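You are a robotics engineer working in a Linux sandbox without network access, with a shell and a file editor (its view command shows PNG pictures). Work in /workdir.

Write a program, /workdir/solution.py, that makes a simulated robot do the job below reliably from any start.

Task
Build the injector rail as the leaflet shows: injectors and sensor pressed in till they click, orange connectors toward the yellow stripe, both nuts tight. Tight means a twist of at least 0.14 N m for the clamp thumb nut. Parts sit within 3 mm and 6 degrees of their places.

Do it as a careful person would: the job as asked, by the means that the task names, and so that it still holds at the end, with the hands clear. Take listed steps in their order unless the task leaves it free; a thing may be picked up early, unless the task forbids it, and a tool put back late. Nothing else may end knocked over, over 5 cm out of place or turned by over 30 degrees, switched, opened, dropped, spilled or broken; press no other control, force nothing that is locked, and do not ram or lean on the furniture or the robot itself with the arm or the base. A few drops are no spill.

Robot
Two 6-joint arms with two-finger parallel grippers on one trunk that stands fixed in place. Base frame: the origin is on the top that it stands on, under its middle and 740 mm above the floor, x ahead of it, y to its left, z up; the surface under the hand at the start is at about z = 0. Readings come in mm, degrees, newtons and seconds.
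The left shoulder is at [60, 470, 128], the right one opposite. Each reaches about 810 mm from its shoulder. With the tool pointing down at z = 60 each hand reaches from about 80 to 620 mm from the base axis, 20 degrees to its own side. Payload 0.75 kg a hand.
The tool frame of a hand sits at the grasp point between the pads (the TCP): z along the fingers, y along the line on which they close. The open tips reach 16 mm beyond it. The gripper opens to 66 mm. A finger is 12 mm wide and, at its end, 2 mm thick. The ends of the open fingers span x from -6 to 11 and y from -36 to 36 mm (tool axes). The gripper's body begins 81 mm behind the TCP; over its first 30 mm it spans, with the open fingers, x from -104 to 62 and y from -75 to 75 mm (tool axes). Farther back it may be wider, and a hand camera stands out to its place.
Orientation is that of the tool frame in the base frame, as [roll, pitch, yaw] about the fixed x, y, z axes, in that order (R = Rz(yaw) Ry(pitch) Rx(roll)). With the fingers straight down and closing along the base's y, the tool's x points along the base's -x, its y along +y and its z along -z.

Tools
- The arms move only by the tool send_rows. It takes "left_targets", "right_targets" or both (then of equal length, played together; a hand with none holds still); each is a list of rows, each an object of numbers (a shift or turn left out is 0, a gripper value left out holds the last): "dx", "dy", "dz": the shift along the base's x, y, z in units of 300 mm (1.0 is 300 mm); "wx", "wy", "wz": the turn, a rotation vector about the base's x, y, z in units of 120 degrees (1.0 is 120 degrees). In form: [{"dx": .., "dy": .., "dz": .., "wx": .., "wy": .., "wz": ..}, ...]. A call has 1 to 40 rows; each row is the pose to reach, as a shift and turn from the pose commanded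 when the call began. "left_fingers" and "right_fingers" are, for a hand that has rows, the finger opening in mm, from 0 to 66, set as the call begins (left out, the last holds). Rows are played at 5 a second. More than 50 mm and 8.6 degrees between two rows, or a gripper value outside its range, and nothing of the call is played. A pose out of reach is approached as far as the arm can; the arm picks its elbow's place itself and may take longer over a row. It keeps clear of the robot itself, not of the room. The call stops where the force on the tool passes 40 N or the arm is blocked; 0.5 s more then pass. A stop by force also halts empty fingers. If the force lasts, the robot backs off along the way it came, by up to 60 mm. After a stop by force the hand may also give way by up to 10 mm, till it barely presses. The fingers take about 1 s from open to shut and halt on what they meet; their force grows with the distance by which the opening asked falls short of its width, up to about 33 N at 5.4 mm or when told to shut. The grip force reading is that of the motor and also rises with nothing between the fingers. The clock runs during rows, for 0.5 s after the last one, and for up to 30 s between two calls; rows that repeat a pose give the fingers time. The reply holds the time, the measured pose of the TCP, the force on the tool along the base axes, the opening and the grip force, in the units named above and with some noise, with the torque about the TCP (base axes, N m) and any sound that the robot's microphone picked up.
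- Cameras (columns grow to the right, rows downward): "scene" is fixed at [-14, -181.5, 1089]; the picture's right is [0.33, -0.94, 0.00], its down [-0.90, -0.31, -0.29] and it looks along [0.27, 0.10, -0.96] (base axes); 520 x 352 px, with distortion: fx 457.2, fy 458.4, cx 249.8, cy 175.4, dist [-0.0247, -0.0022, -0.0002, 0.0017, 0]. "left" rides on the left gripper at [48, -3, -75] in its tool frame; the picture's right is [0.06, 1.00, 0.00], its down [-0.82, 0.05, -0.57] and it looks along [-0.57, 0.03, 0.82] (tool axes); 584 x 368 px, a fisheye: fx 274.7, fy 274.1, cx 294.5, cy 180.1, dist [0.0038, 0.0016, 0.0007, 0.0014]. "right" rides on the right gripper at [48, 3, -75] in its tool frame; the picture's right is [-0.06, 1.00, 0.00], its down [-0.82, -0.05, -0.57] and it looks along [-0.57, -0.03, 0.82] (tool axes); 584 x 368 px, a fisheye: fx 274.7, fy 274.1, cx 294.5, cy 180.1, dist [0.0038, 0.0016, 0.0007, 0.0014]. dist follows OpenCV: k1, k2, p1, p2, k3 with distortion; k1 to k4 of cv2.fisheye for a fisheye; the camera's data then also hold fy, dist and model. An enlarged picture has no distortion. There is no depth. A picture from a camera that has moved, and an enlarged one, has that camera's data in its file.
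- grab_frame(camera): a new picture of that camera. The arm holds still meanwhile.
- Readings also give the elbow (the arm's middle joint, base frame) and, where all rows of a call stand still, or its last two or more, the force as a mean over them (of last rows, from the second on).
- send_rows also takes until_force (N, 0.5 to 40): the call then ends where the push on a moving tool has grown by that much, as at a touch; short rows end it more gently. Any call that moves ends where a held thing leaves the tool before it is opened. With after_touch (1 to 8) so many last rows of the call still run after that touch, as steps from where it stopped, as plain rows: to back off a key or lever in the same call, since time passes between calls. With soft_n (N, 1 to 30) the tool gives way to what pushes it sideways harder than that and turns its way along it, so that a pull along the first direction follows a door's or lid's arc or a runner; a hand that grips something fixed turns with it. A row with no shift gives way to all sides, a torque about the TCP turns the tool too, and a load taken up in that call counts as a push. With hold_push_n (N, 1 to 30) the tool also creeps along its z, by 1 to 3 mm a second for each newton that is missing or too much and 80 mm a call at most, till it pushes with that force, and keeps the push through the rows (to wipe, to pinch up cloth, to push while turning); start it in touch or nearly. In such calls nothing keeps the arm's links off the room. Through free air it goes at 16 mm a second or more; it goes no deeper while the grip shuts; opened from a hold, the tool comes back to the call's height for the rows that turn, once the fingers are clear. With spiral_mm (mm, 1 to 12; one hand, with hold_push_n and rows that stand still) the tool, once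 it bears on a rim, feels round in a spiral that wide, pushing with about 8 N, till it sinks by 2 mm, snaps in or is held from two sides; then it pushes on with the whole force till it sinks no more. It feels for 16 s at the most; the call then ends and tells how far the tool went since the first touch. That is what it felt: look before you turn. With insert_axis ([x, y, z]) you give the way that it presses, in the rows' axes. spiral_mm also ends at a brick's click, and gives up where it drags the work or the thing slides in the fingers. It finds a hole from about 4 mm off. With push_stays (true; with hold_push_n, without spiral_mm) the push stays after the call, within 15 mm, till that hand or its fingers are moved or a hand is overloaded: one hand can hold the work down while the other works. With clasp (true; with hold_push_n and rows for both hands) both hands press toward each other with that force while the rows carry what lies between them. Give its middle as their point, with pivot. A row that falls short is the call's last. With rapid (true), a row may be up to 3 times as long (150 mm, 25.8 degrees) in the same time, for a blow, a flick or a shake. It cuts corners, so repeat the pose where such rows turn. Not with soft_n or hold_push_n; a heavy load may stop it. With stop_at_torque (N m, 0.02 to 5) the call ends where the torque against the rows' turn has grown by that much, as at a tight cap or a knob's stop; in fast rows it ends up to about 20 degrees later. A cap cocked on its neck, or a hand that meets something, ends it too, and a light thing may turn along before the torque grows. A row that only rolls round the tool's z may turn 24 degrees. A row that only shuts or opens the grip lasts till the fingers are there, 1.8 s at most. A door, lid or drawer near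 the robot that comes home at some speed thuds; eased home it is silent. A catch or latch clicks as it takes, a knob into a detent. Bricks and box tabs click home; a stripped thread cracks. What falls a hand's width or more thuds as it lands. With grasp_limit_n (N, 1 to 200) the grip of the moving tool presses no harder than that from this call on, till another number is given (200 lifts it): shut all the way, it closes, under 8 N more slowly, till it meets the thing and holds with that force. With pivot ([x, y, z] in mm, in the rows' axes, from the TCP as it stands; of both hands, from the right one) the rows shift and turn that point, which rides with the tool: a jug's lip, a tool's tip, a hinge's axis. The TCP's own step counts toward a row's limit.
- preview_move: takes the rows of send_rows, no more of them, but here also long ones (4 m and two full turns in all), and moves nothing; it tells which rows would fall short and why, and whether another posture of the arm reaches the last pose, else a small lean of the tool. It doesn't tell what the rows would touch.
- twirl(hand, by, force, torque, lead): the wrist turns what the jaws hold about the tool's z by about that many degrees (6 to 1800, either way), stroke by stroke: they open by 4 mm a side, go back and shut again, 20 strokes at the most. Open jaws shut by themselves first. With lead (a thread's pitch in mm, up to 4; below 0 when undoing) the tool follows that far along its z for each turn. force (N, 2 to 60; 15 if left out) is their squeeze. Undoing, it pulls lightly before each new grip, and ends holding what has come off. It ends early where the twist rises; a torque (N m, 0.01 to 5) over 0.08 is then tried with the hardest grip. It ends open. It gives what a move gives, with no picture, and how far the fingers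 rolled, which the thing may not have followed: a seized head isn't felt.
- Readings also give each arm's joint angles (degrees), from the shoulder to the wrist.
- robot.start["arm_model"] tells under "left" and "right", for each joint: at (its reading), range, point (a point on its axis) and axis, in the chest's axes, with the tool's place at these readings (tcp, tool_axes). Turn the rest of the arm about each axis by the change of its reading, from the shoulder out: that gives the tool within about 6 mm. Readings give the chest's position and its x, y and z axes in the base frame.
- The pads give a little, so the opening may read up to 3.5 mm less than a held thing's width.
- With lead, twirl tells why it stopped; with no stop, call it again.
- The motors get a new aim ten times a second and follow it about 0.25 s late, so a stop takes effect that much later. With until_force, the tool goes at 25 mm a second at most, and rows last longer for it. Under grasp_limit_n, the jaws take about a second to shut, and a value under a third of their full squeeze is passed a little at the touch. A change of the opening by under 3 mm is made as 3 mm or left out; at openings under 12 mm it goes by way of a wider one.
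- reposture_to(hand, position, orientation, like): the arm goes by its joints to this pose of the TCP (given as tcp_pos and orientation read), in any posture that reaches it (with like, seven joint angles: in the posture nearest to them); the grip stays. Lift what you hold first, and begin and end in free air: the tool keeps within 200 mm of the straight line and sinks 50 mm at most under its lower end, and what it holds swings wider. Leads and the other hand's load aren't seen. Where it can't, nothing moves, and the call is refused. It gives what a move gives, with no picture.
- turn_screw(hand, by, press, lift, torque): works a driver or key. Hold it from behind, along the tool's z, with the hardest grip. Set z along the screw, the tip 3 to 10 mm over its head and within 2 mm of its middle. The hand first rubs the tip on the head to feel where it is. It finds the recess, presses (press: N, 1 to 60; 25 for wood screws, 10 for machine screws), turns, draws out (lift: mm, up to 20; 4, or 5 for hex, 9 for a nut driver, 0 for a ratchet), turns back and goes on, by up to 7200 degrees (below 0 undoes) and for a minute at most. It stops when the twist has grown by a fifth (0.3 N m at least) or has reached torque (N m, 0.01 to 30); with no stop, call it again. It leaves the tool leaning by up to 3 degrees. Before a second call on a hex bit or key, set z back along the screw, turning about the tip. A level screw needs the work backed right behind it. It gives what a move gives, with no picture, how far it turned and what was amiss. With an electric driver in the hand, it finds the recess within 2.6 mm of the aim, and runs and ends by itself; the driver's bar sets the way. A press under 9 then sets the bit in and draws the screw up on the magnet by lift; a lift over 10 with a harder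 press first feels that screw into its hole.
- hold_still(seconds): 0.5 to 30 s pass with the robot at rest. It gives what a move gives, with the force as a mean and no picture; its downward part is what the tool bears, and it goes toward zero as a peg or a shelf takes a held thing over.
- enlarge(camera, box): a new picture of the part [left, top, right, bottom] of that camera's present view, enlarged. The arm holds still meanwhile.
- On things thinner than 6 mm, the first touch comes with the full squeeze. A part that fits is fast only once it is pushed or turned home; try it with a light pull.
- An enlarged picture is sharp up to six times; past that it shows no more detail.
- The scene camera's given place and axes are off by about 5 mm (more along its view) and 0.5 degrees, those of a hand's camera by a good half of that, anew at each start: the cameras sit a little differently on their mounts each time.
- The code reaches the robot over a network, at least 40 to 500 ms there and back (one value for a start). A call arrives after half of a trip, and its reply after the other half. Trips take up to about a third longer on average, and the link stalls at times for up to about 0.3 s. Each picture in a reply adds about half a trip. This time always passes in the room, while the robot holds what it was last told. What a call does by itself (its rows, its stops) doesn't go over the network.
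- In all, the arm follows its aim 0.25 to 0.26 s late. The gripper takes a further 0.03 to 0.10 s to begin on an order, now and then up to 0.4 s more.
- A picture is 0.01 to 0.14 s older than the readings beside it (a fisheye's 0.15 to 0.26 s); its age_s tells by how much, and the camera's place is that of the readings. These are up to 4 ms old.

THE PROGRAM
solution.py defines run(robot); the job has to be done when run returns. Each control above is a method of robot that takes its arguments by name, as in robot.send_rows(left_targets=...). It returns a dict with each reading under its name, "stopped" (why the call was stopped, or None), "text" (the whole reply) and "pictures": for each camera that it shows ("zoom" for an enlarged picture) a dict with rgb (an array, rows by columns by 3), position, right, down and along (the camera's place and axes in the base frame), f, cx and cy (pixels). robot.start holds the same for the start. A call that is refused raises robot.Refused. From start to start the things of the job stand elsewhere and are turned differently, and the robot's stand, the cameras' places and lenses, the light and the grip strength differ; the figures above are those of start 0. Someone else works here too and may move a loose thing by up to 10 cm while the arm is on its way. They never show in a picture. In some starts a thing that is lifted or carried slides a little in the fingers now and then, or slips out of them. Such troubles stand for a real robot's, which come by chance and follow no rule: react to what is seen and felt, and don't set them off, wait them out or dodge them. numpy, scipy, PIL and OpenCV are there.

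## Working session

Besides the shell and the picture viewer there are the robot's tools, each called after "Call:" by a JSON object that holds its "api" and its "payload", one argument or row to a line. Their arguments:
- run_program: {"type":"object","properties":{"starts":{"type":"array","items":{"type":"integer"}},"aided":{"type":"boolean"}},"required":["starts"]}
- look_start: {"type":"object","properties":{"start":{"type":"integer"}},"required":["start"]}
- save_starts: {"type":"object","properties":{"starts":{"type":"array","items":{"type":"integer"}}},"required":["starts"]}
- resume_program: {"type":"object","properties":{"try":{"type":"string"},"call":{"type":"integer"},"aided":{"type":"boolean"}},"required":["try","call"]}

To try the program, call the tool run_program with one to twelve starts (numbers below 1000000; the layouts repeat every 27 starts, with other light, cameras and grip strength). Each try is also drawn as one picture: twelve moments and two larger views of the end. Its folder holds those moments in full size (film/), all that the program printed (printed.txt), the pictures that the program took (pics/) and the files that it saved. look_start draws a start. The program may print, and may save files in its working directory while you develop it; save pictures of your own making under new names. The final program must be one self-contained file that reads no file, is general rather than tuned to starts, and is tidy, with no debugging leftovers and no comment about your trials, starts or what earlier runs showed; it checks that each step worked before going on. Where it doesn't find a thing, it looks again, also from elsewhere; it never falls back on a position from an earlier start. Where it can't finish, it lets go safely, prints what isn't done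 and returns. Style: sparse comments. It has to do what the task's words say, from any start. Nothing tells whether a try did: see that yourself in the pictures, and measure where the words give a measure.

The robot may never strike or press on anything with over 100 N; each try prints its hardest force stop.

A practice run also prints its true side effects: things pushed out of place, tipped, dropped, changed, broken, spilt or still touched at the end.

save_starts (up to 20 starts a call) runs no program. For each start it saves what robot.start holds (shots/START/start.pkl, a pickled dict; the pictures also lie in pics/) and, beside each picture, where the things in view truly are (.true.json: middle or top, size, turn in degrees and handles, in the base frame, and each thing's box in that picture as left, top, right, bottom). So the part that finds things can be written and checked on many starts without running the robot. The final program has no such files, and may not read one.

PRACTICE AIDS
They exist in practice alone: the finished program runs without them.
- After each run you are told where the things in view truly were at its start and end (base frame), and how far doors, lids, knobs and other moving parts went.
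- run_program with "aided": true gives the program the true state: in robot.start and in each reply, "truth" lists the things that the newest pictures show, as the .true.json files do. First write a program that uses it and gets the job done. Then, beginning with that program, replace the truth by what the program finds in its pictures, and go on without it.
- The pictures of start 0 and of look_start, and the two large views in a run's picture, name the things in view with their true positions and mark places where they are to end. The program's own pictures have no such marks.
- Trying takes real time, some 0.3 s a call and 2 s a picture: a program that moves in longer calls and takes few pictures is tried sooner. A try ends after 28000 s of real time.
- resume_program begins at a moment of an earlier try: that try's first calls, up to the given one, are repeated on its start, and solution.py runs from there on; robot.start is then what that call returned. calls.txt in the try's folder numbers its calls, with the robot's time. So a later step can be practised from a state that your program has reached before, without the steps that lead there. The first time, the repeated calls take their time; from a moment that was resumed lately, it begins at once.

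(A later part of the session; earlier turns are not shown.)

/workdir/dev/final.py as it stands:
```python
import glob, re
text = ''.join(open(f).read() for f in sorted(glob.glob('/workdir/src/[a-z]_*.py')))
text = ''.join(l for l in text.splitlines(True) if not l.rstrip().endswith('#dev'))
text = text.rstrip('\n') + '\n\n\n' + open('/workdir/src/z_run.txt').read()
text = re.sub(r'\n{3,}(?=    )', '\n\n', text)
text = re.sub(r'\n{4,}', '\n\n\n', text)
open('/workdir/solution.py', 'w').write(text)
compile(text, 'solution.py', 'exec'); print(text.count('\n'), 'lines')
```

```bash
cd /workdir/dev; python3 final.py; python3 lint.py; cd ..; wc -l solution.py; grep -c '"""' solution.py; grep -n '#' solution.py | grep -v '# ----' | cut -c1-190; awk '{ if (length($0) > 150) n++ } END { print n, "lines over 150" }' solution.py; grep -n -B1 '^ *"""' solution.py | grep -v '^--' | sed -e 's/^[0-9]*[-:] *//' | paste - - | sed -e 's/(.*):\t/ /' | cut -c1-170
```

```text
1945 lines
unused def run
undefined set()
longest 164 9
1945 solution.py
102
126:PLACES = {'seal': PORTS, 'injector': PORTS, 'sensor': [SENSOR_PORT], 'bar': [0], 'nut': STUDS}  # in the leaflet's order
295:# A soft joint's command less its angle, as it turns down and up: by friction alone, and per 100 mm of lever under gravity.
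298:STIFFNESS = np.array([2.9, 4.2, 7.2, 1.5, 4.5, .7])  # N m per degree
300:PAD = 3.3  # the middle of the fingertips along the tool's x
301:BITE = (PAD, 0, 12)  # where a held part swivels between the pads
492:            if len(misses) > 4 and min(misses[-4:]) > max(2, .9 * min(misses[:-4])):  # blocked, or hunting
610:        self.seat = None  # its pose on the rail, once it has been stood there
643:# Redness and yellowness, against the table's, at a colour's paler and deeper end; tolerance; least brightness.
664:# For each kind: where it shows which colour, or does not; the first colour is the one to go by.
934:# For each part: height of the grasp on its axis, how far the fingertips go past it, the opening to come with and to shut to, squeeze.
937:WIDTH = {'seal': 18, 'injector': 9, 'sensor': 21, 'bar': 22, 'nut': 22}  # between the fingers
939:SINK = {'injector': 22, 'sensor': 8}  # how far the hand goes on down once the part has entered its port
1067:        # A seal or nut that cannot be stood up at once is first laid on its side, facing a better way.
1118:        self.fitted = {}  # the parts' seats on the rail, by kind and place
1119:        self.letdowns = []  # kinds and places of things that were not to be had where they seemed to be
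1231:        # The ports repeat, so a fit may be one port off.
1258:            # Little but its ports and ends tells where the rail is lengthwise.
1285:            # From straight above, a nut looks the same either way up.
1294:            # Size tells depth poorly: what seems sunk into its support is nearer along the line of sight.
1316:                    # The rail's own edges can pass for a good share of a part's.
1362:# Heights on the rail: fast in place, standing there loosely, and about to enter.
1387:        self.shaken = 0  # mishaps since the last step that worked
1782:            # The bar hides the rail below it, so the rail is sighted from either side.
1858:        # Seen from two sides, the nut shows how far the camera is off the wrist's axis.
9 lines over 150
"""Builds the injector rail: seals, injectors, sensor, clamp bar and thumb nuts."""	def swing(a, b):
"""The least turn that takes direction a to direction b."""	def nudge(T, x, centre=(0, 0, 0)):
"""T shifted by x[:3] and turned by x[3:] about its own point centre."""	def spread_along(R, sigmas):
"""The covariance of a pose whose shifts and turns along the axes R have these spreads."""	class Solid:
"""A convex piece, or the rim of a hole; with a colour, its outline is looked for in pictures."""	def project(self, points):
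"""Pixels of points in the camera's frame."""	def feature(self, colour):
"""A map that is higher on that colour than on what surrounds it."""	def edges(self, pixels, normals, colours, blur):
"""How sharply each colour falls off outward at pixels (points x trials x 2), from -1 to 1."""	def outline(shape, T, picture, screens=()):
"""The visible outline of a shape at T in the camera's frame: points, pixels, outward normals, colours."""	class Fit:
"""Fits a shape's outline to a picture, from a guess with the given spread (mm, degrees; base axes).	evidence a score that grows with their number, info how well the pict
"""	class Trouble(Exception):
"""A step did not work out."""	class Stopped(Trouble):
"""The robot broke a move off."""	class Missing(Trouble):
"""A thing is not to be seen where it was."""	def skeleton(q):
"""Elbow, wrist and tool pose, from the shoulder."""	def joints(T):
"""The joint angles for one tool pose, or for a stack of them."""	class Arm:
"""Poses are true ones: the readings, put right by error (joint offsets, base shift, camera mount) and by the height felt at a spot."""	def recall(self):
"""Works out the commanded posture from the motors' effort, after the robot has changed it."""	def elbow_room(self, q):
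"""The gap between the elbow and the wall on the left."""	def within_reach(self, T):
"""T, leaning outward about the fingertips as far as the arm is too short for it."""	def play(self, path, opening=None, **options):
"""Commands joint postures as rows; false if they ended at the torque asked for."""	def steps(self, a, b, pace=40.):
"""Postures from a to b, evenly by the joints, none more than pace mm from the last."""	def lead(self, q, way):
"""The command that brings the joints to q, each turning its way (-1, 1) or resting within its friction (0)."""	def pushing(self, q, force, torque=(0, 0, 0), point=(0, 0,
"""The command with which the tool's point, blocked at q, presses with this force."""	def drive(self, goals, pace=40., learn=.12, relax=True):
"""Goes through these postures and comes to rest in the last; from its miss it learns the joints' lag."""	def arrive(self, goals):
"""Drives through free air; after a wide miss, the commanded posture is worked out anew."""	def settle(self, T, point=(0, 0, 0), across=.6, along=1.2, tilt=1., tries=12):
"""Brings the tool's point to its place in T, with as few joints as will do; along is the slack on the shoulder's arc."""	def dipped(self, q, depth, point=(0, 0, 0)):
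"""The posture that is lower by the shoulder alone: the other joints stay stuck, so the tool keeps its line."""	def touch(self, points):
"""Dips till the lowest of these points of the tool bears on something, and gives its height there, or None."""	def stroke(self, force):
"""Presses down with this force for a moment."""	def roll(self, angle, pace=22., **options):
"""Turns the last joint alone, to that angle."""	def look(self, point=None, size=150):
"""A picture from the hand: the whole view, or size mm round a point."""	def view(self, point, distance, R, above=0):
"""The tool pose with axes R whose camera sees a point from that far, so many degrees above the picture's middle."""	def cloud(shape, gap=5):
"""Points on the edges and faces of a shape."""	def border(x0, x1, y0, y1, z, out):
"""Points round a rectangle, that far outside it: as many at its ends as along its sides."""	class View:
"""A wide picture as maps of colours; fingers, arms and the leaflet are left out."""	def pixels(self, points):
"""Where points show, and how well: near and steep is best."""	def shown(views, colour, points):
"""The share of those points (along the last axis but one) in sight that show a colour."""	def ground(points, things):
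"""The height of the flat tops under these points."""	def spot(kind, views, supports=(), near=None):
"""Where the views show things of a kind, on the table or on the supports: (score, pose), best first."""	class Calibration:
"""A Kalman filter over both arms' errors and the rail's place (x, y, z, turn)."""	def linearised(self, arm, picture, T, centre, own_fingers=False):
"""How far T, as seen in the picture, is from what the state foretells, and how that changes with the state."""	def follow(self, arm, picture, fit, play=1.):
"""Learns from a sight of the rail, which may have slid a little, or else have been moved."""	class Mover:
"""Keeps the arms clear of the things."""	def place_wall(self):
"""The bench stands in a corner; the wall on the left is taken to be just past the arm's foot, or past the outermost thing."""	def room(self, arm, q, floor=30., enough=25
"""The least gap between the arm, with what it holds, and the things or a floor."""	def raised(self, arm, q, height):
"""Postures that lift the tool to a height, giving way where the arm is too short or too near the wall."""	def route(self, arm, goal):
"""The legs of a way to a posture: up, across and down."""	def grasp_pose(kind, azimuth, lean, height):
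"""The tool's pose in the part's frame."""	def grasps(kind, T, final):
"""Grasps of a part that rests at T, each with how awkward it is; only final ones can take it to its place."""	def strain(self, arm, poses, fine=False):
"""How near the arm is to its limits, its foot and the wall, at these poses and just over them; for fine work a bent elbow is steadier."""	def staleness(self, poses):
"""A cost for each time that such tool poses have been tried before."""	def crowding(self, T, opening, thing, lenient=False):
"""How near the open hand is to other things, at T and on its way there."""	def gape(self, T, thing):
"""The cost of coming at a thing, and the opening to come with; in a tight spot the backs of the fingers may brush what is beside it."""	def carry(self, thing, T, targets
"""The best way to take a thing from T to one of the target poses: (cost, arm, grasp, target), or None."""	def free_spots(self, thing, goal):
"""Places on the table that both the arm nearest the thing and the arm nearest its goal reach, best first."""	def relay(self, thing, targets, limit):
"""The best first leg to a free spot on the table from where a thing can go on to its targets, or None."""	def resting(kind, T, give=1):
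"""The spread of a thing's pose where it rests; with more give, it may be propped up."""	def levelled(thing, T):
"""The nearest pose in which a thing stands straight or lies flat."""	def tumbles(thing, T, level, arm):
"""The other ways in which a seal or a nut may rest where it is."""	def overlook(self, arm, point, distance=400, lowest=300):
"""Takes the camera to where it looks down on a point, clear of the fingers; false if it cannot."""	def tour(self, near=None):
"""Takes the hands over the table, first round a point if one is given, and yields the arm at each stop."""	def get_bearings(self):
"""Finds the leaflet and the rail, calibrates the arms on the rail, and then finds the rest."""	def calibrate(self, arm):
"""Finds the arm's errors from the sight of its fingertips, and of the rail from several sides."""	def fix_rail(self, arm, guess, play=1.):
"""Fits the whole rail near a guess and learns from it; false if it is not there."""	def find_rail(self):
"""Looks for the rail anew, and gives the arm that sees it."""	def sight_rail(self, arm, point, learn=False, guess=None, spread=(2, 2, 1.2, .5, .5, .6), size=200, slides=
"""The rail as this arm's camera sees it round one of its points; where too little of it shows, as it was last known."""	def identify(self, arm, thing, guesses, reach):
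"""The best fit of a resting thing, from guesses, in a close picture; it may turn out to have tumbled or to be propped up."""	def scan(self, arm, kinds):
"""Adds the things that this camera sees well and that are not known yet; gives its wide picture."""	def covered(self, point, eye, kind):
"""Whether what shows at a point is a thing that is known already."""	def search(self, kind, near=None):
"""Looks till one more thing of a kind is found; if none is, doubtful places get another chance."""	def check_hold(self, arm):
"""Measures how the thing sits in the fingers, between whose pads it can only slide and swivel."""	def cocked(seat):
"""A seal's seat in the nearest port, and the ways in which it may hang askew there."""	def confirm(self, arm, thing, G, reach):
"""Measures a thing that lies before the fingers; false if it is gone, or if the grasp G no longer suits it."""	def feel_table(self, arm, thing, G):
"""Corrects the arm's height by touching the table with the open fingers, where they are to go near it."""	def pick(self, arm, thing, G):
"""Takes a thing by the grasp G; false if it did not lie as planned."""	def lay_down(self, arm, T):
"""Sets the held thing down with the tool near T, as low as both can go."""	def choose(self, kind, targets):
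"""Which thing to take next, one astray on the rail first, and how: (thing, plan, whether that is only a first leg)."""	def fetch(self, kind, step=15):
"""Takes a thing so that it can go to a vacant place, by way of the table if need be; gives the arm, the thing and its pose there."""	def bring(self, arm, place):
"""Carries the held thing to a place on the rail, making sure of the rail from above, and measures it in the fingers."""	def poise(self, arm, rail, entry, lift):
"""The tool pose from which a dip by lift, or more with a stretched arm, takes the held thing to its entry pose on the rail."""	def align(self, arm, entry, lift, across):
"""Poises the held thing before its entry pose, as the camera sees it and the rail."""	def glimpse_seal(self, arm, rail, entry):
"""Makes sure, as far as it shows past the hand, that the seal is still in the port."""	def lower(self, arm, rail, goal):
"""Dips the held thing to a height on the rail, or till it bears on something; gives what is left to go."""	def measure(self, arm, thing, guesses, rail, spread, reach=3.,
"""The pose of a thing that stands on the rail."""	def examine(self, arm, thing, guesses, spread, reach=3., first=False):
"""Measures a thing from guesses in the rail's frame; gives its pose there, and the rail's. One missed at first sight is lost."""	def standing(self, kind):
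"""The thing of a kind that has been stood on the rail but is not fast yet, if there is one."""	def review(self, arm):
"""Looks whether a lost part has ended up in one of its places."""	def check_seals(self, arm):
"""Looks at the seals that no injector covers yet; one that is in doubt has to be seen to again."""	def reshape(self):
"""Makes the fitted parts a part of the rail's shape, less the holes that they cover."""	def sweep(self, arm, q, opening, thing):
"""The angles between which the last joint can turn, from posture q, without the hand meeting anything."""	def overhand(self, thing, poses, height, opening, aversion=lamb
"""Takes a hand over a thing, coaxial, so that it can turn it through these poses; gives the arm and the grasp."""	def lodged(self, arm):
"""Whether the held thing has already entered one of its places."""	def recover(self):
"""Frees the hands after a mishap; what they still hold stays in its place or goes back to where it was taken."""	def pat(self, thing, seat):
"""Presses a seal that hangs askew down flat, with a fingertip on its high side; gives the arm."""	def stand(self, kind):
"""Puts an injector or the sensor loosely into its port."""	def press_in(self, kind):
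"""Stands an injector or the sensor in its port, turns the connector to the stripe, and presses till it clicks."""	def start_nut(self):
"""Sets a nut on its stud and turns it, till a light pull shows that the thread has caught."""	def screw_on(self):
"""Runs a nut down in strokes of the wrist, each centred on it anew, and tightens it."""	def tighten(self, arm, limit, friction):
"""Turns on in small steps till the twist is enough or the fingers slip; gives the twist reached, if it had begun to rise."""	def advance(self):
"""Looks the rail over and does the first step of the leaflet that is still open."""	def work(self):
"""Goes on till all is fitted, looking again after each mishap; gives up when they keep coming."""	
```

```bash
cd /workdir; ls; ls src dev; wc -l solution.py; cd dev; python3 lint.py
```

```text
__pycache__
dev
old
pics
runs
shots
solution.py
src
src_051
src_052
src_057
src_066
src_067
src_071
src_072
start0
view
dev:
__pycache__
build.sh
c1.py
d1.py
devkit.py
e20.py
e21.py
e22.py
e23.py
e24.py
e25.py
ed.py
ex.py
final.py
fingpics.pkl
fits.pkl
h1.py
kin.py
lay.py
lib.py
lint.py
m1.py
p.sh
raw.py
s.py
seals.py
sh.py
shape.py
sheet.py
show.py
t1.py
t10.py
t11.py
t12.py
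t13.py
t14.py
t15.py
t2.py
t20.py
t21.py
t22.py
t23.py
t24.py
t25.py
t26.py
t27.py
t28.py
t29.py
t3.py
t30.py
t31.py
t32.py
t33.py
t34.py
t35.py
t36.py
t37.py
t38.py
t39.py
t4.py
t40.py
t41.py
t42.py
t43.py
t44.py
t45.py
t46.py
t47.py
t48.py
t49.py
t5.py
t50.py
t51.py
t52.py
t53.py
t54.py
t55.py
t6.py
t60.py
t61.py
t7.py
t8.py
t9.py
top.py
top2.py
vis.py
x0.py
x1.py
x10.py
x11.py
x12.py
x13.py
x14.py
x15.py
x16.py
x17.py
x2.py
x3.py
x4.py
x5.py
x6.py
x7.py
x8.py
x9.py
zs.py

src:
a_geom.py
b_vision.py
c_arm.py
d_room.py
e_detect.py
e_zcalib.py
f_move.py
g_plan.py
h_find.py
i_job.py
z_run.txt
1945 solution.py
unused def run
undefined set()
longest 164 9
```

```bash
cd /workdir; sed -n 1,620p solution.py
```

```text
"""Builds the injector rail: seals, injectors, sensor, clamp bar and thumb nuts."""
import itertools
from contextlib import suppress
from functools import cached_property, partial

import cv2
import numpy as np
from numpy.linalg import inv, norm
from scipy.spatial import ConvexHull

# ---------------------------------------------------------------- geometry (mm, degrees)

X, Y, Z = np.eye(3)


def turn(vector):
    return cv2.Rodrigues(np.radians(np.asarray(vector, float)))[0]


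def angles(R):
    return np.degrees(cv2.Rodrigues(np.ascontiguousarray(R[:3, :3]))[0].ravel())


def pose(R=None, p=None):
    T = np.eye(4)
    if R is not None:
        T[:3, :3] = R
    if p is not None:
        T[:3, 3] = p
    return T


def shift(x, y, z):
    return pose(None, (x, y, z))


def spin(vector):
    return pose(turn(vector))


def apply(T, points):
    return np.asarray(points) @ T[:3, :3].T + T[:3, 3]


def unit(v):
    return v / (norm(v) + 1e-12)


def wrap(a):
    return (a + 180) % 360 - 180


def heading(v):
    return np.degrees(np.arctan2(v[1], v[0]))


def between(a, b):
    return np.degrees(np.arccos(np.clip(unit(a) @ unit(b), -1, 1)))


def swing(a, b):
    """The least turn that takes direction a to direction b."""
    return turn(unit(np.cross(a, b)) * between(a, b))


def nudge(T, x, centre=(0, 0, 0)):
    """T shifted by x[:3] and turned by x[3:] about its own point centre."""
    R, c = turn(x[3:]), apply(T, centre)
    return pose(R, c - R @ c + x[:3]) @ T


def difference(A, B, centre=(0, 0, 0)):
    return np.r_[apply(A, centre) - apply(B, centre), angles(A[:3, :3] @ B[:3, :3].T)]


def spread_along(R, sigmas):
    """The covariance of a pose whose shifts and turns along the axes R have these spreads."""
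    A = np.kron(np.eye(2), R[:3, :3]) * sigmas
    return A @ A.T


def downward(yaw=0, pitch=0, roll=0):
    return turn(Z * yaw) @ np.diag([-1., 1, -1]) @ turn(Y * pitch) @ turn(X * roll)


def ring(r, z, x=0, y=0, n=40):
    a = np.arange(n) * 2 * np.pi / n
    return np.c_[x + r * np.cos(a), y + r * np.sin(a), np.full(n, z)]


class Solid:
    """A convex piece, or the rim of a hole; with a colour, its outline is looked for in pictures."""

    def __init__(self, points, colour=None):
        self.points, self.colour = np.array(points, float), colour
        self.planes = None if str(colour).startswith('lit') else np.unique(ConvexHull(self.points).equations.round(5), axis=0)


def hole(r, z, colour, x=0):
    return Solid(ring(r, z, x), colour)


def lathe(profile, colour=None, x=0):
    return Solid(np.vstack([ring(r, z, x) for r, z in profile]), colour)


def rod(r, z0, z1, colour=None, x=0):
    return lathe([(r, z0), (r, z1)], colour, x)


def box(xs, ys, zs, colour=None):
    return Solid(list(itertools.product(xs, ys, zs)), colour)


def rounded_box(xs, ys, zs, r, colour):
    corner = [(.4 * r, 0), (.8 * r, .2 * r), (r, .8 * r)]
    P = lathe([(a, zs[0] + b) for a, b in corner] + [(a, zs[1] - b) for a, b in corner[::-1]]).points
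    P[:, :2] += np.where(P[:, :2] > 0, (xs[1] - r, ys[1] - r), (xs[0] + r, ys[0] + r))
    return Solid(P, colour)


# ---------------------------------------------------------------- the parts, each in its own frame

PORTS, STUDS, SENSOR_PORT = (-60, -20, 20, 60), (-94, 94), 128
RAIL_TOP, SHOULDER, STUD_TOP = 34, 75, 90
PLACES = {'seal': PORTS, 'injector': PORTS, 'sensor': [SENSOR_PORT], 'bar': [0], 'nut': STUDS}  # in the leaflet's order
SHAPES = {
    'rail': [box((-108, 146), (-16.85, 16.85), (4, RAIL_TOP)), box((-108, 146), (-16.85, 16.85), (RAIL_TOP - .1, RAIL_TOP), 'red'),
             box((-80, 80), (-36, -24), (3.9, 4.1), 'yellow'), box((-125, 163), (-40, 40), (0, 3.8)), box((-138, -108), (-9, 9), (10, 28)),
             hole(5, RAIL_TOP, 'lit', SENSOR_PORT)]
            + [hole(9.2, RAIL_TOP, 'lit', x) for x in PORTS] + [hole(5.2, RAIL_TOP - 5, 'lit bore', x) for x in PORTS]
            + [rod(r, z0, z1, None, x) for x in STUDS for r, z0, z1 in ((6.3, RAIL_TOP, SHOULDER), (3, SHOULDER, STUD_TOP))],
    'seal': [lathe([(8.2, 0), (9, .8), (9, 10.2), (8.2, 11)], 'green'), hole(5.35, 10.1, 'lit green')],
    'injector': [rod(4.9, 0, 26), lathe([(9.3, 25.8), (11.15, 27.6), (11.15, 36.8)]), lathe([(10.9, 36.8), (10.9, 58.9), (9.3, 60.5)], 'black'),
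                 lathe([(4.45, 60.5), (4.45, 77), (3.45, 78)], 'brass'), rounded_box((-7.2, 7.2), (9, 25), (41.1, 54.5), 1.9, 'orange')],
    'sensor': [lathe([(3.9, 0), (4.9, 1), (4.9, 14.2)], 'brass'), lathe([(9.8, 14.2), (10.35, 14.8), (10.35, 18.4), (9.8, 19)], 'brass'),
               lathe([(8.4, 19), (10.35, 21), (10.35, 35.9), (8.1, 38.2)], 'blue'), lathe([(5.9, 38.2), (5.9, 45.5), (5.4, 46)], 'black')],
    'bar': [box((-106, 106), (-11, 11), (0, 8), 'steel')] + [hole(5.4, 8, 'lit', x) for x in PORTS] + [hole(3.5, 8, 'lit', x) for x in STUDS],
    'nut': [lathe([(10.5, 4.7), (11, 5.2), (11, 15.5), (10.5, 16)], 'brass'), rod(8, 0, 4.7, 'brass'), hole(3.3, 16, 'lit'), hole(3.3, 0, 'lit')],
}


def fingers(opening, tips_only=False, colour='black'):
    blade = [(16, (-1.65, 8.3), (0, 1.85)), (-20, (-16.4, 16.9), (4.6, 13.8))] + [(-48, (-28, 27), (6, 29))] * (not tips_only)
    slide = [(-52, (-28, 10), (8, 70)), (-80, (-28, 27), (8, 70))]
    return [Solid([(x, s * (opening / 2 + y), z) for z, xs, ys in levels for x in xs for y in ys], colour)
            for levels in [blade] + [slide] * (not tips_only) for s in (-1, 1)]


# ---------------------------------------------------------------- pictures


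class Picture:
    def __init__(self, data):
        self.data, self.rgb, self.f = data, data['rgb'], data['f']
        self.given = pose(np.array([data['right'], data['down'], data['along']]).T, data['position'])
        self.pose = self.given
        self.maps = {}

    def project(self, points):
        """Pixels of points in the camera's frame."""
        c, d = np.atleast_2d(points), self.data
        r = np.hypot(c[:, 0], c[:, 1]) + 1e-9
        if d.get('model') == 'fisheye':
            t = np.arctan2(r, c[:, 2])
            gain = t * np.polyval(np.r_[d['dist'][::-1], 1], t * t) / r
        else:
            gain = 1 / np.maximum(c[:, 2], 1e-3)
            if 'dist' in d:
                gain = gain * np.polyval([d['dist'][1], d['dist'][0], 1], np.minimum(r * gain, 1) ** 2)
        return c[:, :2] * gain[:, None] * [self.f, d.get('fy', self.f)] + [d['cx'], d['cy']]

    def feature(self, colour):
        """A map that is higher on that colour than on what surrounds it."""
        if colour not in self.maps:
            image = cv2.GaussianBlur(self.rgb.astype('f4'), (0, 0), .8) + 12
            R, G, B = (image / 100).transpose(2, 0, 1)
            r, g, b = np.log(image).transpose(2, 0, 1)
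            self.maps[colour] = {'red': R - G, 'orange': 1.5 * np.minimum(R - G, 2.5 * (G - B)), 'yellow': G - B, 'brass': 2 * (G - B) + g - b,
                                 'green': 1.5 * (g - r).clip(-.05), 'blue': b - r, 'steel': 3 * (b - r), 'wood': 3 * (r - b),
                                 'black': -(r + g + b) / 3, 'dark': -((r + g + b) / 3).clip(4.05), 'lit': r, 'lit bore': r, 'lit green': g}[colour]
        return self.maps[colour]

    def edges(self, pixels, normals, colours, blur):
        """How sharply each colour falls off outward at pixels (points x trials x 2), from -1 to 1."""
        out = np.zeros(pixels.shape[:2], 'f4')
        for colour in set(colours):
            key, rows = (colour, round(blur, 1)), colours == colour
            if key not in self.maps:
                soft = cv2.GaussianBlur(self.feature(colour), (0, 0), blur)
                self.maps[key] = np.dstack([cv2.Sobel(soft, -1, 1, 0), cv2.Sobel(soft, -1, 0, 1)]) * np.float32(-.31 * np.hypot(blur, 1.2))
            slope = cv2.remap(self.maps[key], pixels[rows].astype('f4'), None, cv2.INTER_LINEAR)
            out[rows] = (slope * normals[rows, None]).sum(2)
        return out / (np.abs(out) + .15)


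def hidden(points, eye, solids, margin):
    out = np.zeros(len(points), bool)
    for s in solids:
        if s.planes is not None:
            a = points @ s.planes[:, :3].T + s.planes[:, 3] - margin
            b = (eye - points) @ s.planes[:, :3].T
            t = -a / np.where(np.abs(b) < 1e-9, 1e-9, b)
            out |= np.where(b < 0, t, 0).max(1).clip(0) < np.where(b >= 0, t, 1).min(1)
    return out


def outline(shape, T, picture, screens=()):
    """The visible outline of a shape at T in the camera's frame: points, pixels, outward normals, colours."""
    P, D, C = [np.zeros((0, 3))], [np.zeros((0, 3))], []
    for s in shape:
        c = apply(T, s.points)
        if s.colour is None or c[:, 2].max() < 20:
            continue
        hull = cv2.convexHull((1000 * c[:, :2] / c[:, 2:].clip(5)).astype('f4'), returnPoints=False)[:, 0]
        a, b = s.points[hull], s.points[np.roll(hull, -1)]
        length = norm(b - a, axis=1)
        end = np.cumsum(length)
        n = int(np.clip(end[-1] * picture.f / norm(c, axis=1).min() / 6, 16, 300))
        at = (np.arange(n) + .5) * end[-1] / n
        k = np.searchsorted(end, at)
        along = (b - a)[k] / length[k, None]
        P.append(b[k] - along * (end[k] - at)[:, None])
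        D.append(-along if s.planes is None else along)
        C += [s.colour] * n
    P, D, C = np.vstack(P), np.vstack(D), np.array(C, str)
    c = apply(T, P)
    u = picture.project(c)
    t = picture.project(apply(T, P + .05 * D)) - u
    N = np.c_[t[:, 1], -t[:, 0]] / (norm(t, axis=1)[:, None] + 1e-12)
    keep = (c[:, 2] > 10) & (u > 4).all(1) & (u < np.array(picture.rgb.shape[1::-1]) - 5).all(1)
    eye, rim = inv(T)[:3, 3], np.char.startswith(C, 'lit') * np.sign(P[:, 2] - 1) + 5 * (C == 'lit bore')
    keep &= (C != 'lit bore') | (eye[2] - P[:, 2] > .7 * norm(eye - P, axis=1))
    keep[keep] = ~hidden((P + Z * rim[:, None])[keep], eye, shape, -.15)
    brass = keep & (C == 'brass')
    keep[brass] = ~hidden(P[brass], 2 * P[brass] - eye, [s for s in shape if s.colour == 'brass'], -.15)
    for solids, S in screens:
        keep[keep] = ~hidden(apply(inv(S), c[keep]), inv(S)[:3, 3], solids, .4)
    return P[keep], u[keep], N[keep], C[keep]


class Fit:
    """Fits a shape's outline to a picture, from a guess with the given spread (mm, degrees; base axes).

    T is the pose in the base frame, count the outline's points in view, score the share of them found within slack,
    evidence a score that grows with their number, info how well the picture fixes the pose, and spread the doubt that is left.
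    """

    def __init__(self, shape, guess, picture, screens=(), reach=6., spread=(5, 5, 5, 3, 3, 3), centre=None, slack=.25):
        self.T, self.score, self.evidence, self.count, self.centre = guess, 0., 0., 0, np.zeros(3)
        eye = inv(picture.pose)
        screens = [(solids, eye @ S) for solids, S in screens]
        P, u, N, C = outline(shape, eye @ guess, picture, screens)
        if len(P) < 12:
            return
        self.centre = centre = P.mean(0) if centre is None else np.asarray(centre, float)
        scale = picture.f / norm(apply(eye @ guess, centre))
        prior = np.diag(1 / np.array(spread, float) ** 2) if np.ndim(spread) == 1 else inv(spread)
        T = guess
        if reach * scale > 5:
            step = max(1.2, reach * scale / 25)
            g = np.arange(-reach * scale, reach * scale + .1, step)
            grid = np.stack(np.meshgrid(g, g), -1).reshape(-1, 2)
            score = picture.edges(u[:, None] + grid, N, C, max(step, .5 * scale)).clip(0).mean(0)
            best = grid[(score * (1 - .15 * (grid ** 2).sum(1) / (reach * scale) ** 2)).argmax()]
            c = apply(guess, centre)
            J = (picture.project(apply(eye, c + np.eye(3))) - picture.project(apply(eye, c))).T
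            T = shift(*np.linalg.solve(100 * J.T @ J + prior[:3, :3], 100 * J.T @ best)) @ guess
        for span in np.maximum(np.array([2.5, 2, 1.3, .8, .5, .4]).clip(0, reach) * scale, [4, 4, 3, 3, 2.5, 2]):
            P, u, N, C = outline(shape, eye @ T, picture, screens)
            if len(P) < 12:
                return
            t = np.linspace(-span, span, 41)
            S = picture.edges(u[:, None] + t[:, None] * N[:, None], N, C, max(.7, span / 8))
            S[:, 1:-1] *= (S[:, 1:-1] >= S[:, :-2]) & (S[:, 1:-1] > S[:, 2:])
            S = S[:, 1:-1] * (1 - .4 * (t[1:-1] / span) ** 2)
            d, sure = t[1:-1][S.argmax(1)], (2 * S.max(1) - .3).clip(0, 1)
            J = np.stack([((picture.project(apply(eye @ nudge(T, .01 * e, centre), P)) - u) * N).sum(1) * 100 for e in np.eye(6)], 1)
            pull, x = prior @ difference(T, guess, centre), np.zeros(6)
            for tolerance in span / np.array([1, 2, 3, 4]):
                H = J.T * sure / (1 + ((d - J @ x) / tolerance) ** 2) ** 2 / max(2, span / 2) ** 2
                x = np.linalg.solve(H @ J + prior, H @ d - pull)
            T = nudge(T, x, centre)
        found = (sure > .2) & (np.abs(d - J @ x) < max(1.2, slack * scale, picture.f / 650))
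        shares, weights = zip(*[(found[C == colour].mean(), (C == colour).sum() ** .5) for colour in np.unique(C)])
        self.score = np.average(shares, weights=weights)
        self.evidence = (self.score - .4) * sum(weights)
        self.T, self.count, self.info, self.spread = T, len(P), H @ J, inv(H @ J + prior)


# ---------------------------------------------------------------- the arms

UPPER_ARM, FOREARM, HAND, CRANK = 305.94, 300., 199.8, 11.31
LOWEST, HIGHEST = np.array([-165, -95, 22, -165, 12, -170]), np.array([165, 66, 172, 165, 123, 170])
# A soft joint's command less its angle, as it turns down and up: by friction alone, and per 100 mm of lever under gravity.
LAG = np.array([[-.16, -.35, -.63, -.14, -.24, -.18], [.14, .38, .05, .14, .16, .1]])
SAG = np.array([[0, -.52, 0, -.46, -.18, 0], [0, -.15, 0, -.46, -.26, 0]])
STIFFNESS = np.array([2.9, 4.2, 7.2, 1.5, 4.5, .7])  # N m per degree
SHOULDER_JOINT, ROLL_JOINT = np.eye(6)[[1, 5]]
PAD = 3.3  # the middle of the fingertips along the tool's x
BITE = (PAD, 0, 12)  # where a held part swivels between the pads


class Trouble(Exception):
    """A step did not work out."""


class Stopped(Trouble):
    """The robot broke a move off."""


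class Missing(Trouble):
    """A thing is not to be seen where it was."""


def skeleton(q):
    """Elbow, wrist and tool pose, from the shoulder."""
    R = turn(Z * q[0])
    elbow = (R @ turn(Y * (q[1] + CRANK)))[:, 2] * UPPER_ARM
    R = R @ turn(Y * (q[1] + q[2]))
    wrist = elbow + R[:, 2] * FOREARM
    R = R @ turn(Z * q[3]) @ turn(Y * q[4]) @ turn(Z * q[5])
    return elbow, wrist, pose(R, wrist + R[:, 2] * HAND)


def joints(T):
    """The joint angles for one tool pose, or for a stack of them."""
    x, y, z = np.moveaxis(T[..., :3, 3] - T[..., :3, 2] * HAND, -1, 0)
    waist = np.arctan2(y, x)
    bend = np.arccos(np.clip((x * x + y * y + z * z - UPPER_ARM ** 2 - FOREARM ** 2) / (2 * UPPER_ARM * FOREARM), -1, 1))
    lean = np.arctan2(np.hypot(x, y), z) - np.arctan2(FOREARM * np.sin(bend), UPPER_ARM + FOREARM * np.cos(bend))
    a, b, c = np.moveaxis(T[..., :3, :3], (-2, -1), (0, 1))
    a, b = np.cos(waist) * a + np.sin(waist) * b, np.cos(waist) * b - np.sin(waist) * a
    a, c = np.cos(lean + bend) * a - np.sin(lean + bend) * c, np.sin(lean + bend) * a + np.cos(lean + bend) * c
    q = np.stack([waist, lean, bend, np.arctan2(b[2], a[2]), np.arccos(np.clip(c[2], -1, 1)), np.arctan2(c[1], -c[0])], -1)
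    return np.degrees(q) + (0, -CRANK, CRANK, 0, 0, 0)


def levers(q):
    elbow, wrist, T = skeleton(q)
    forearm, side = unit(wrist - elbow), turn(Z * q[0])[:, 1]
    hand = np.cross(Z, T[:3, 2])
    return np.array([0, np.cross(Z, .2 * elbow + .8 * wrist + 50 * T[:3, 2]) @ side / 100, 0, hand @ forearm, hand @ unit(np.cross(forearm, T[:3, 2])), 0])


class Arm:
    """Poses are true ones: the readings, put right by error (joint offsets, base shift, camera mount) and by the height felt at a spot."""

    def __init__(self, robot, side):
        self.robot, self.side, self.sign = robot, side, 1 if side == 'left' else -1
        self.base, self.wall = shift(60, 470 * self.sign, 128), np.inf
        self.error, self.felt = np.zeros(15), 0.
        self.lens = Picture(robot.start['pictures'][side])
        self.note(robot.start)
        self.bracket = inv(self.tool) @ self.lens.given
        self.lag, self.heard = LAG, ''
        self.held, self.hold, self.taken_at, self.parked = None, None, None, False
        self.recall()

    def note(self, reply):
        r, p, y = reply[self.side + '_orientation']
        self.q = joints(inv(self.base) @ pose(turn(Z * y) @ turn(Y * p) @ turn(X * r), reply[self.side + '_tcp_pos']))
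        self.carrier = None
        self.opening, self.squeeze, self.force, self.torque = (
            np.array(reply[self.side + key]) for key in ('_opening', '_finger_force', '_force', '_ft_torque'))

    def recall(self):
        """Works out the commanded posture from the motors' effort, after the robot has changed it."""
        self.aim, self.doubt = self.pushing(self.q, -self.force, -self.torque), 1.

    def tool_at(self, q, error=None):
        e = self.error if error is None else error
        return shift(*e[6:9] + Z * self.felt) @ self.base @ skeleton(q + e[:6])[2]

    def mount(self, error=None):
        e = self.error if error is None else error
        return self.bracket @ pose(turn(e[12:]), e[9:12])

    @property
    def tool(self):
        return self.tool_at(self.q)

    def solve(self, T):
        return wrap(joints(shift(*-self.error[6:9] - Z * self.felt - self.base[:3, 3]) @ T) - self.error[:6])

    def elbow_room(self, q):
        """The gap between the elbow and the wall on the left."""
        return self.wall - 25 - self.base[1, 3] - UPPER_ARM * np.sin(np.radians(q[..., 1] + CRANK)) * np.sin(np.radians(q[..., 0]))

    def reaches(self, T, spare=0):
        q = self.solve(T)
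        return bool((q > LOWEST + spare).all() and (q < HIGHEST - spare).all() and self.elbow_room(q) > 22 + 5 * spare)

    def within_reach(self, T):
        """T, leaning outward about the fingertips as far as the arm is too short for it."""
        for _ in range(80):
            if self.solve(T)[2] > LOWEST[2]:
                break
            T = nudge(T, np.r_[0, 0, 0, .4 * unit(np.cross(T[:3, 2], T[:3, 3] - self.base[:3, 3]))], BITE)
        return T

    def play(self, path, opening=None, **options):
        """Commands joint postures as rows; false if they ended at the torque asked for."""
        for first in range(0, len(path), 40):
            start, rows = skeleton(self.aim)[2], []
            for q in path[first:first + 40]:
                d = difference(skeleton(q)[2], start) / np.repeat((300, 120), 3)
                rows.append(dict(zip(('dx', 'dy', 'dz', 'wx', 'wy', 'wz'), d.tolist())))
            if opening is not None:
                options[self.side + '_fingers'] = float(opening)
            reply = self.robot.send_rows(**{self.side + '_targets': rows}, **options)
            self.note(reply)
            self.aim, why = q, reply['stopped']
            self.heard += reply['text'].partition('heard:')[2].partition('\n')[0]
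            if why:
                self.note(self.robot.send_rows(**{self.side + '_targets': [{}] * 2}))
                self.recall()
                if 'stop_at_torque' not in options:
                    raise Stopped('the %s arm was stopped: %s' % (self.side, why))
                return False
            if 'out of reach' in reply['text']:
                self.recall()
                if norm(difference(self.tool, self.tool_at(q))[:3]) > 15:
                    raise Stopped('the %s arm fell short' % self.side)
        return True

    def steps(self, a, b, pace=40.):
        """Postures from a to b, evenly by the joints, none more than pace mm from the last."""
        n = 1
        while True:
            path = [a + (b - a) * k / n for k in range(n + 1)]
            poses = [skeleton(q)[2] for q in path]
            moves = np.array([difference(B, A) for A, B in zip(poses, poses[1:])])
            over = max(norm(moves[:, :3], axis=1).max() / pace, norm(moves[:, 3:], axis=1).max() / 7.5)
            if over <= 1:
                return path[1:]
            n = int(n * over) + 1

    def lead(self, q, way):
        """The command that brings the joints to q, each turning its way (-1, 1) or resting within its friction (0)."""
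        low, high = self.lag + SAG * levers(q)
        return q + (low + high) / 2 + way * (high - low) / 2

    def jacobian(self, q, point=(0, 0, 0)):
        return np.array([difference(self.tool_at(q + .01 * e), self.tool_at(q), point) * 100 for e in np.eye(6)]).T

    def pushing(self, q, force, torque=(0, 0, 0), point=(0, 0, 0)):
        """The command with which the tool's point, blocked at q, presses with this force."""
        return self.lead(q, 0) + np.r_[np.degrees(force) / 1000, torque] @ self.jacobian(q, point) / STIFFNESS

    def drive(self, goals, pace=40., learn=.12, relax=True):
        """Goes through these postures and comes to rest in the last; from its miss it learns the joints' lag."""
        path, last, aim, way = [], self.q, self.aim, np.zeros(6)
        for q in goals:
            if q is not last:
                way = np.sign(q - last) * (np.abs(q - last) > .02)
            ahead = self.lead(q, way)
            path += self.steps(aim, ahead, pace)
            last, aim = q, ahead
        self.play(path + [aim, aim] + [self.lead(last, 0)] * relax)
        miss = (last - self.q).clip(-.7, .7) * np.abs(way)
        self.lag = (self.lag + learn * miss * np.array([way < 0, way > 0])).clip(LAG - .9, LAG + .9)
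        if learn:
            self.aim, self.doubt = self.aim - .5 * self.doubt * miss, .6 * self.doubt

    def arrive(self, goals):
        """Drives through free air; after a wide miss, the commanded posture is worked out anew."""
        self.drive(goals)
        if norm(difference(self.tool, self.tool_at(goals[-1]))[:3]) > 7 and self.q[2] > 40:
            self.lag = LAG
            self.recall()
            self.drive(goals[-1:])

    def line(self, T, pace=12., **options):
        start = self.tool
        d = difference(T, start)
        n = int(max(norm(d[:3]) / pace, norm(d[3:]) / 6)) + 1
        self.drive([self.solve(self.within_reach(nudge(start, d * k / n))) for k in range(1, n + 1)], **options)

    def settle(self, T, point=(0, 0, 0), across=.6, along=1.2, tilt=1., tries=12):
        """Brings the tool's point to its place in T, with as few joints as will do; along is the slack on the shoulder's arc."""
        if tries and norm(difference(T, self.tool, point)[:3]) > 4:
            self.line(T, 6)
        arc = self.jacobian(self.q, point)[:, 1]
        weight = (np.eye(6) - np.outer(arc / arc[2] * (1, 1, 0, 1, 1, 1), np.eye(6)[2])) / np.c_[[across, across, along, tilt, tilt, tilt]]
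        misses = []
        while True:
            d = weight @ difference(T, self.tool, point)
            misses.append(max(norm(d[:2]), abs(d[2]), norm(d[3:])))
            if misses[-1] < 1 or len(misses) > tries:
                return misses[-1] < 1
            if len(misses) > 4 and min(misses[-4:]) > max(2, .9 * min(misses[:-4])):  # blocked, or hunting
                self.lag = LAG
                self.recall()
                return False
            J = weight @ self.jacobian(self.q, point)
            choices = []
            for moving in itertools.product((0, 1), repeat=6):
                change = np.linalg.lstsq(J * moving, d, rcond=None)[0] * moving
                choices.append((norm(d - J @ change) ** 2 + .006 * ((J * moving) ** 2).sum(), change))
            change = min(choices[1:], key=lambda c: c[0])[1]
            self.drive([self.q + change], learn=.4)

    def dipped(self, q, depth, point=(0, 0, 0)):
        """The posture that is lower by the shoulder alone: the other joints stay stuck, so the tool keeps its line."""
        return q - SHOULDER_JOINT * depth / self.jacobian(q, point)[2, 1]

    def dip(self, depth, point=(0, 0, 0), **options):
        self.drive([self.dipped(self.q, depth, point)], pace=2.5, learn=0, **options)

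    def touch(self, points):
        """Dips till the lowest of these points of the tool bears on something, and gives its height there, or None."""
        def height():
            return apply(self.tool, points)[:, 2].min()

        start, aim, rate = height(), self.lead(self.q, SHOULDER_JOINT), -self.jacobian(self.q, BITE)[2, 1]
        for angle in np.arange(.7, 16 / rate + 1, .35):
            self.play([aim + SHOULDER_JOINT * angle] * 2)
            if angle - (start - height()) / rate > .65:
                self.push(0)
                return height()

    def push(self, force, point=(0, 0, 0)):
        aim = self.pushing(self.q, -Z * force, point=point)
        self.play(self.steps(self.aim, aim, 4) + [aim] * 2)

    def stroke(self, force):
        """Presses down with this force for a moment."""
        rest, aim = self.aim, self.pushing(self.q, -Z * force)
        self.play(self.steps(rest, aim, 9) + [aim] * 3 + self.steps(aim, rest, 18))

    def roll(self, angle, pace=22., **options):
        """Turns the last joint alone, to that angle."""
        aim = self.aim + ROLL_JOINT * (angle - self.q[5])
        return self.play(list(np.linspace(self.aim, aim, int(abs(angle - self.q[5]) / pace) + 2)[1:]) + [aim] * 2, **options)

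    def grip(self, opening, force=200, rows=2):
        self.play([self.aim] * rows, opening, grasp_limit_n=force)

    @property
    def gripping(self):
        return self.opening > 4 and self.squeeze > 1

    def look(self, point=None, size=150):
        """A picture from the hand: the whole view, or size mm round a point."""
        if point is None:
            picture = Picture(self.robot.grab_frame(camera=self.side)['pictures'][self.side])
        else:
            c = apply(inv(self.tool @ self.mount()), point)
            height, width = self.lens.rgb.shape[:2]
            half = np.clip(self.lens.f * np.arctan2(size / 2, norm(c)), 45, height / 2 - 1)
            u = self.lens.project(c)[0].clip(half, (width - half - 1, height - half - 1))
            picture = Picture(self.robot.enlarge(camera=self.side, box=np.r_[u - half, u + half].tolist())['pictures']['zoom'])
        if self.carrier is None:
            self.carrier = inv(picture.given) @ self.base @ skeleton(self.q)[2]
        self.q = picture.q = joints(inv(self.base) @ picture.given @ self.carrier)
        picture.pose = self.tool @ self.mount()
        return picture

    def view(self, point, distance, R, above=0):
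        """The tool pose with axes R whose camera sees a point from that far, so many degrees above the picture's middle."""
        camera = pose(R) @ self.mount() @ spin(X * above)
        return pose(R, point - camera[:3, 2] * distance - camera[:3, 3])


# ---------------------------------------------------------------- what stands in the way

SHAPES['long block'] = [box((-100, 100), (-35, 35), (0, 32), 'wood')]
SHAPES['square block'] = [box((-30, 30), (-30, 30), (0, 20), 'wood')]
SHAPES['leaflet'] = [Solid([(x, y, z) for x in (-215, 215) for y, z in ((-6, 0), (134, 275), (197, 0))])]
SHAPES['pole'] = [rod(48, 0, 50), Solid(np.vstack([ring(32, 40), ring(60, 700, -150)]))]
SHAPES['foot'] = [rod(108, 0, 22), rod(62, 0, 170)]
SHAPES['wall'] = [box((0, 100), (-1000, 1000), (0, 900))]


def lattice(xs, ys, zs, gap):
    axes = [np.linspace(a, b, int(abs(b - a) / gap) + 2) for a, b in (xs, ys, zs)]
    P = np.array(list(itertools.product(*axes)))
    return P[((P == P.min(0)) | (P == P.max(0))).any(1)]


def cloud(shape, gap=5):
    """Points on the edges and faces of a shape."""
    out = []
    for s in shape:
        if s.planes is not None and len(s.points) == 8:
            out.append(lattice(*zip(s.points.min(0), s.points.max(0)), gap))
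        elif s.planes is not None:
            low, high = s.points[:40:4], s.points[-40::4]
            out += [s.points[::4]] + [low + (high - low) * t for t in np.linspace(0, 1, int((high - low)[0, 2] / gap) + 2)]
    return np.vstack(out)


PALM = (-30, 30), (-76, 76), (-112, -74)
HAND_BODY = np.vstack([lattice(*PALM, 12), lattice((30, 63), (-10, 10), (-95, -66), 10),
                       lattice((-105, -40), (-23, 23), (-140, -80), 14), lattice((-35, 35), (-35, 35), (-230, -112), 20)])
FINGER = np.array([(np.interp(-z, (-16, 20, 48, 74), np.array((-1.7, -16.4, -28, -22)) * (1 - a) + np.array((8.3, 16.9, 27, 22)) * a),
                    np.interp(-z, (-16, 20, 48, 74), np.array((0, 4, 6, 6)) * (1 - b) + np.array((2, 14, 24, 25)) * b), z)
                   for z in np.arange(16, -75, -4.5) for a in np.linspace(0, 1, 3 if z > 0 else 7) for b in (0, 1)])


def hand_points(opening):
    one = FINGER + Y * opening / 2
    return np.vstack([one, one * (1, -1, 1), HAND_BODY])


class Thing:
    def __init__(self, kind, T):
        self.kind, self.T, self.shape = kind, T, SHAPES[kind]
        self.seat = None  # its pose on the rail, once it has been stood there
        self.clicked = False
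        corners = np.vstack([s.points for s in self.shape])
        self.centre = (corners.min(0) + corners.max(0)) / 2
        self.radius = norm(corners - self.centre, axis=1).max()

    @cached_property
    def cloud(self):
        return cloud(self.shape)

    @property
```

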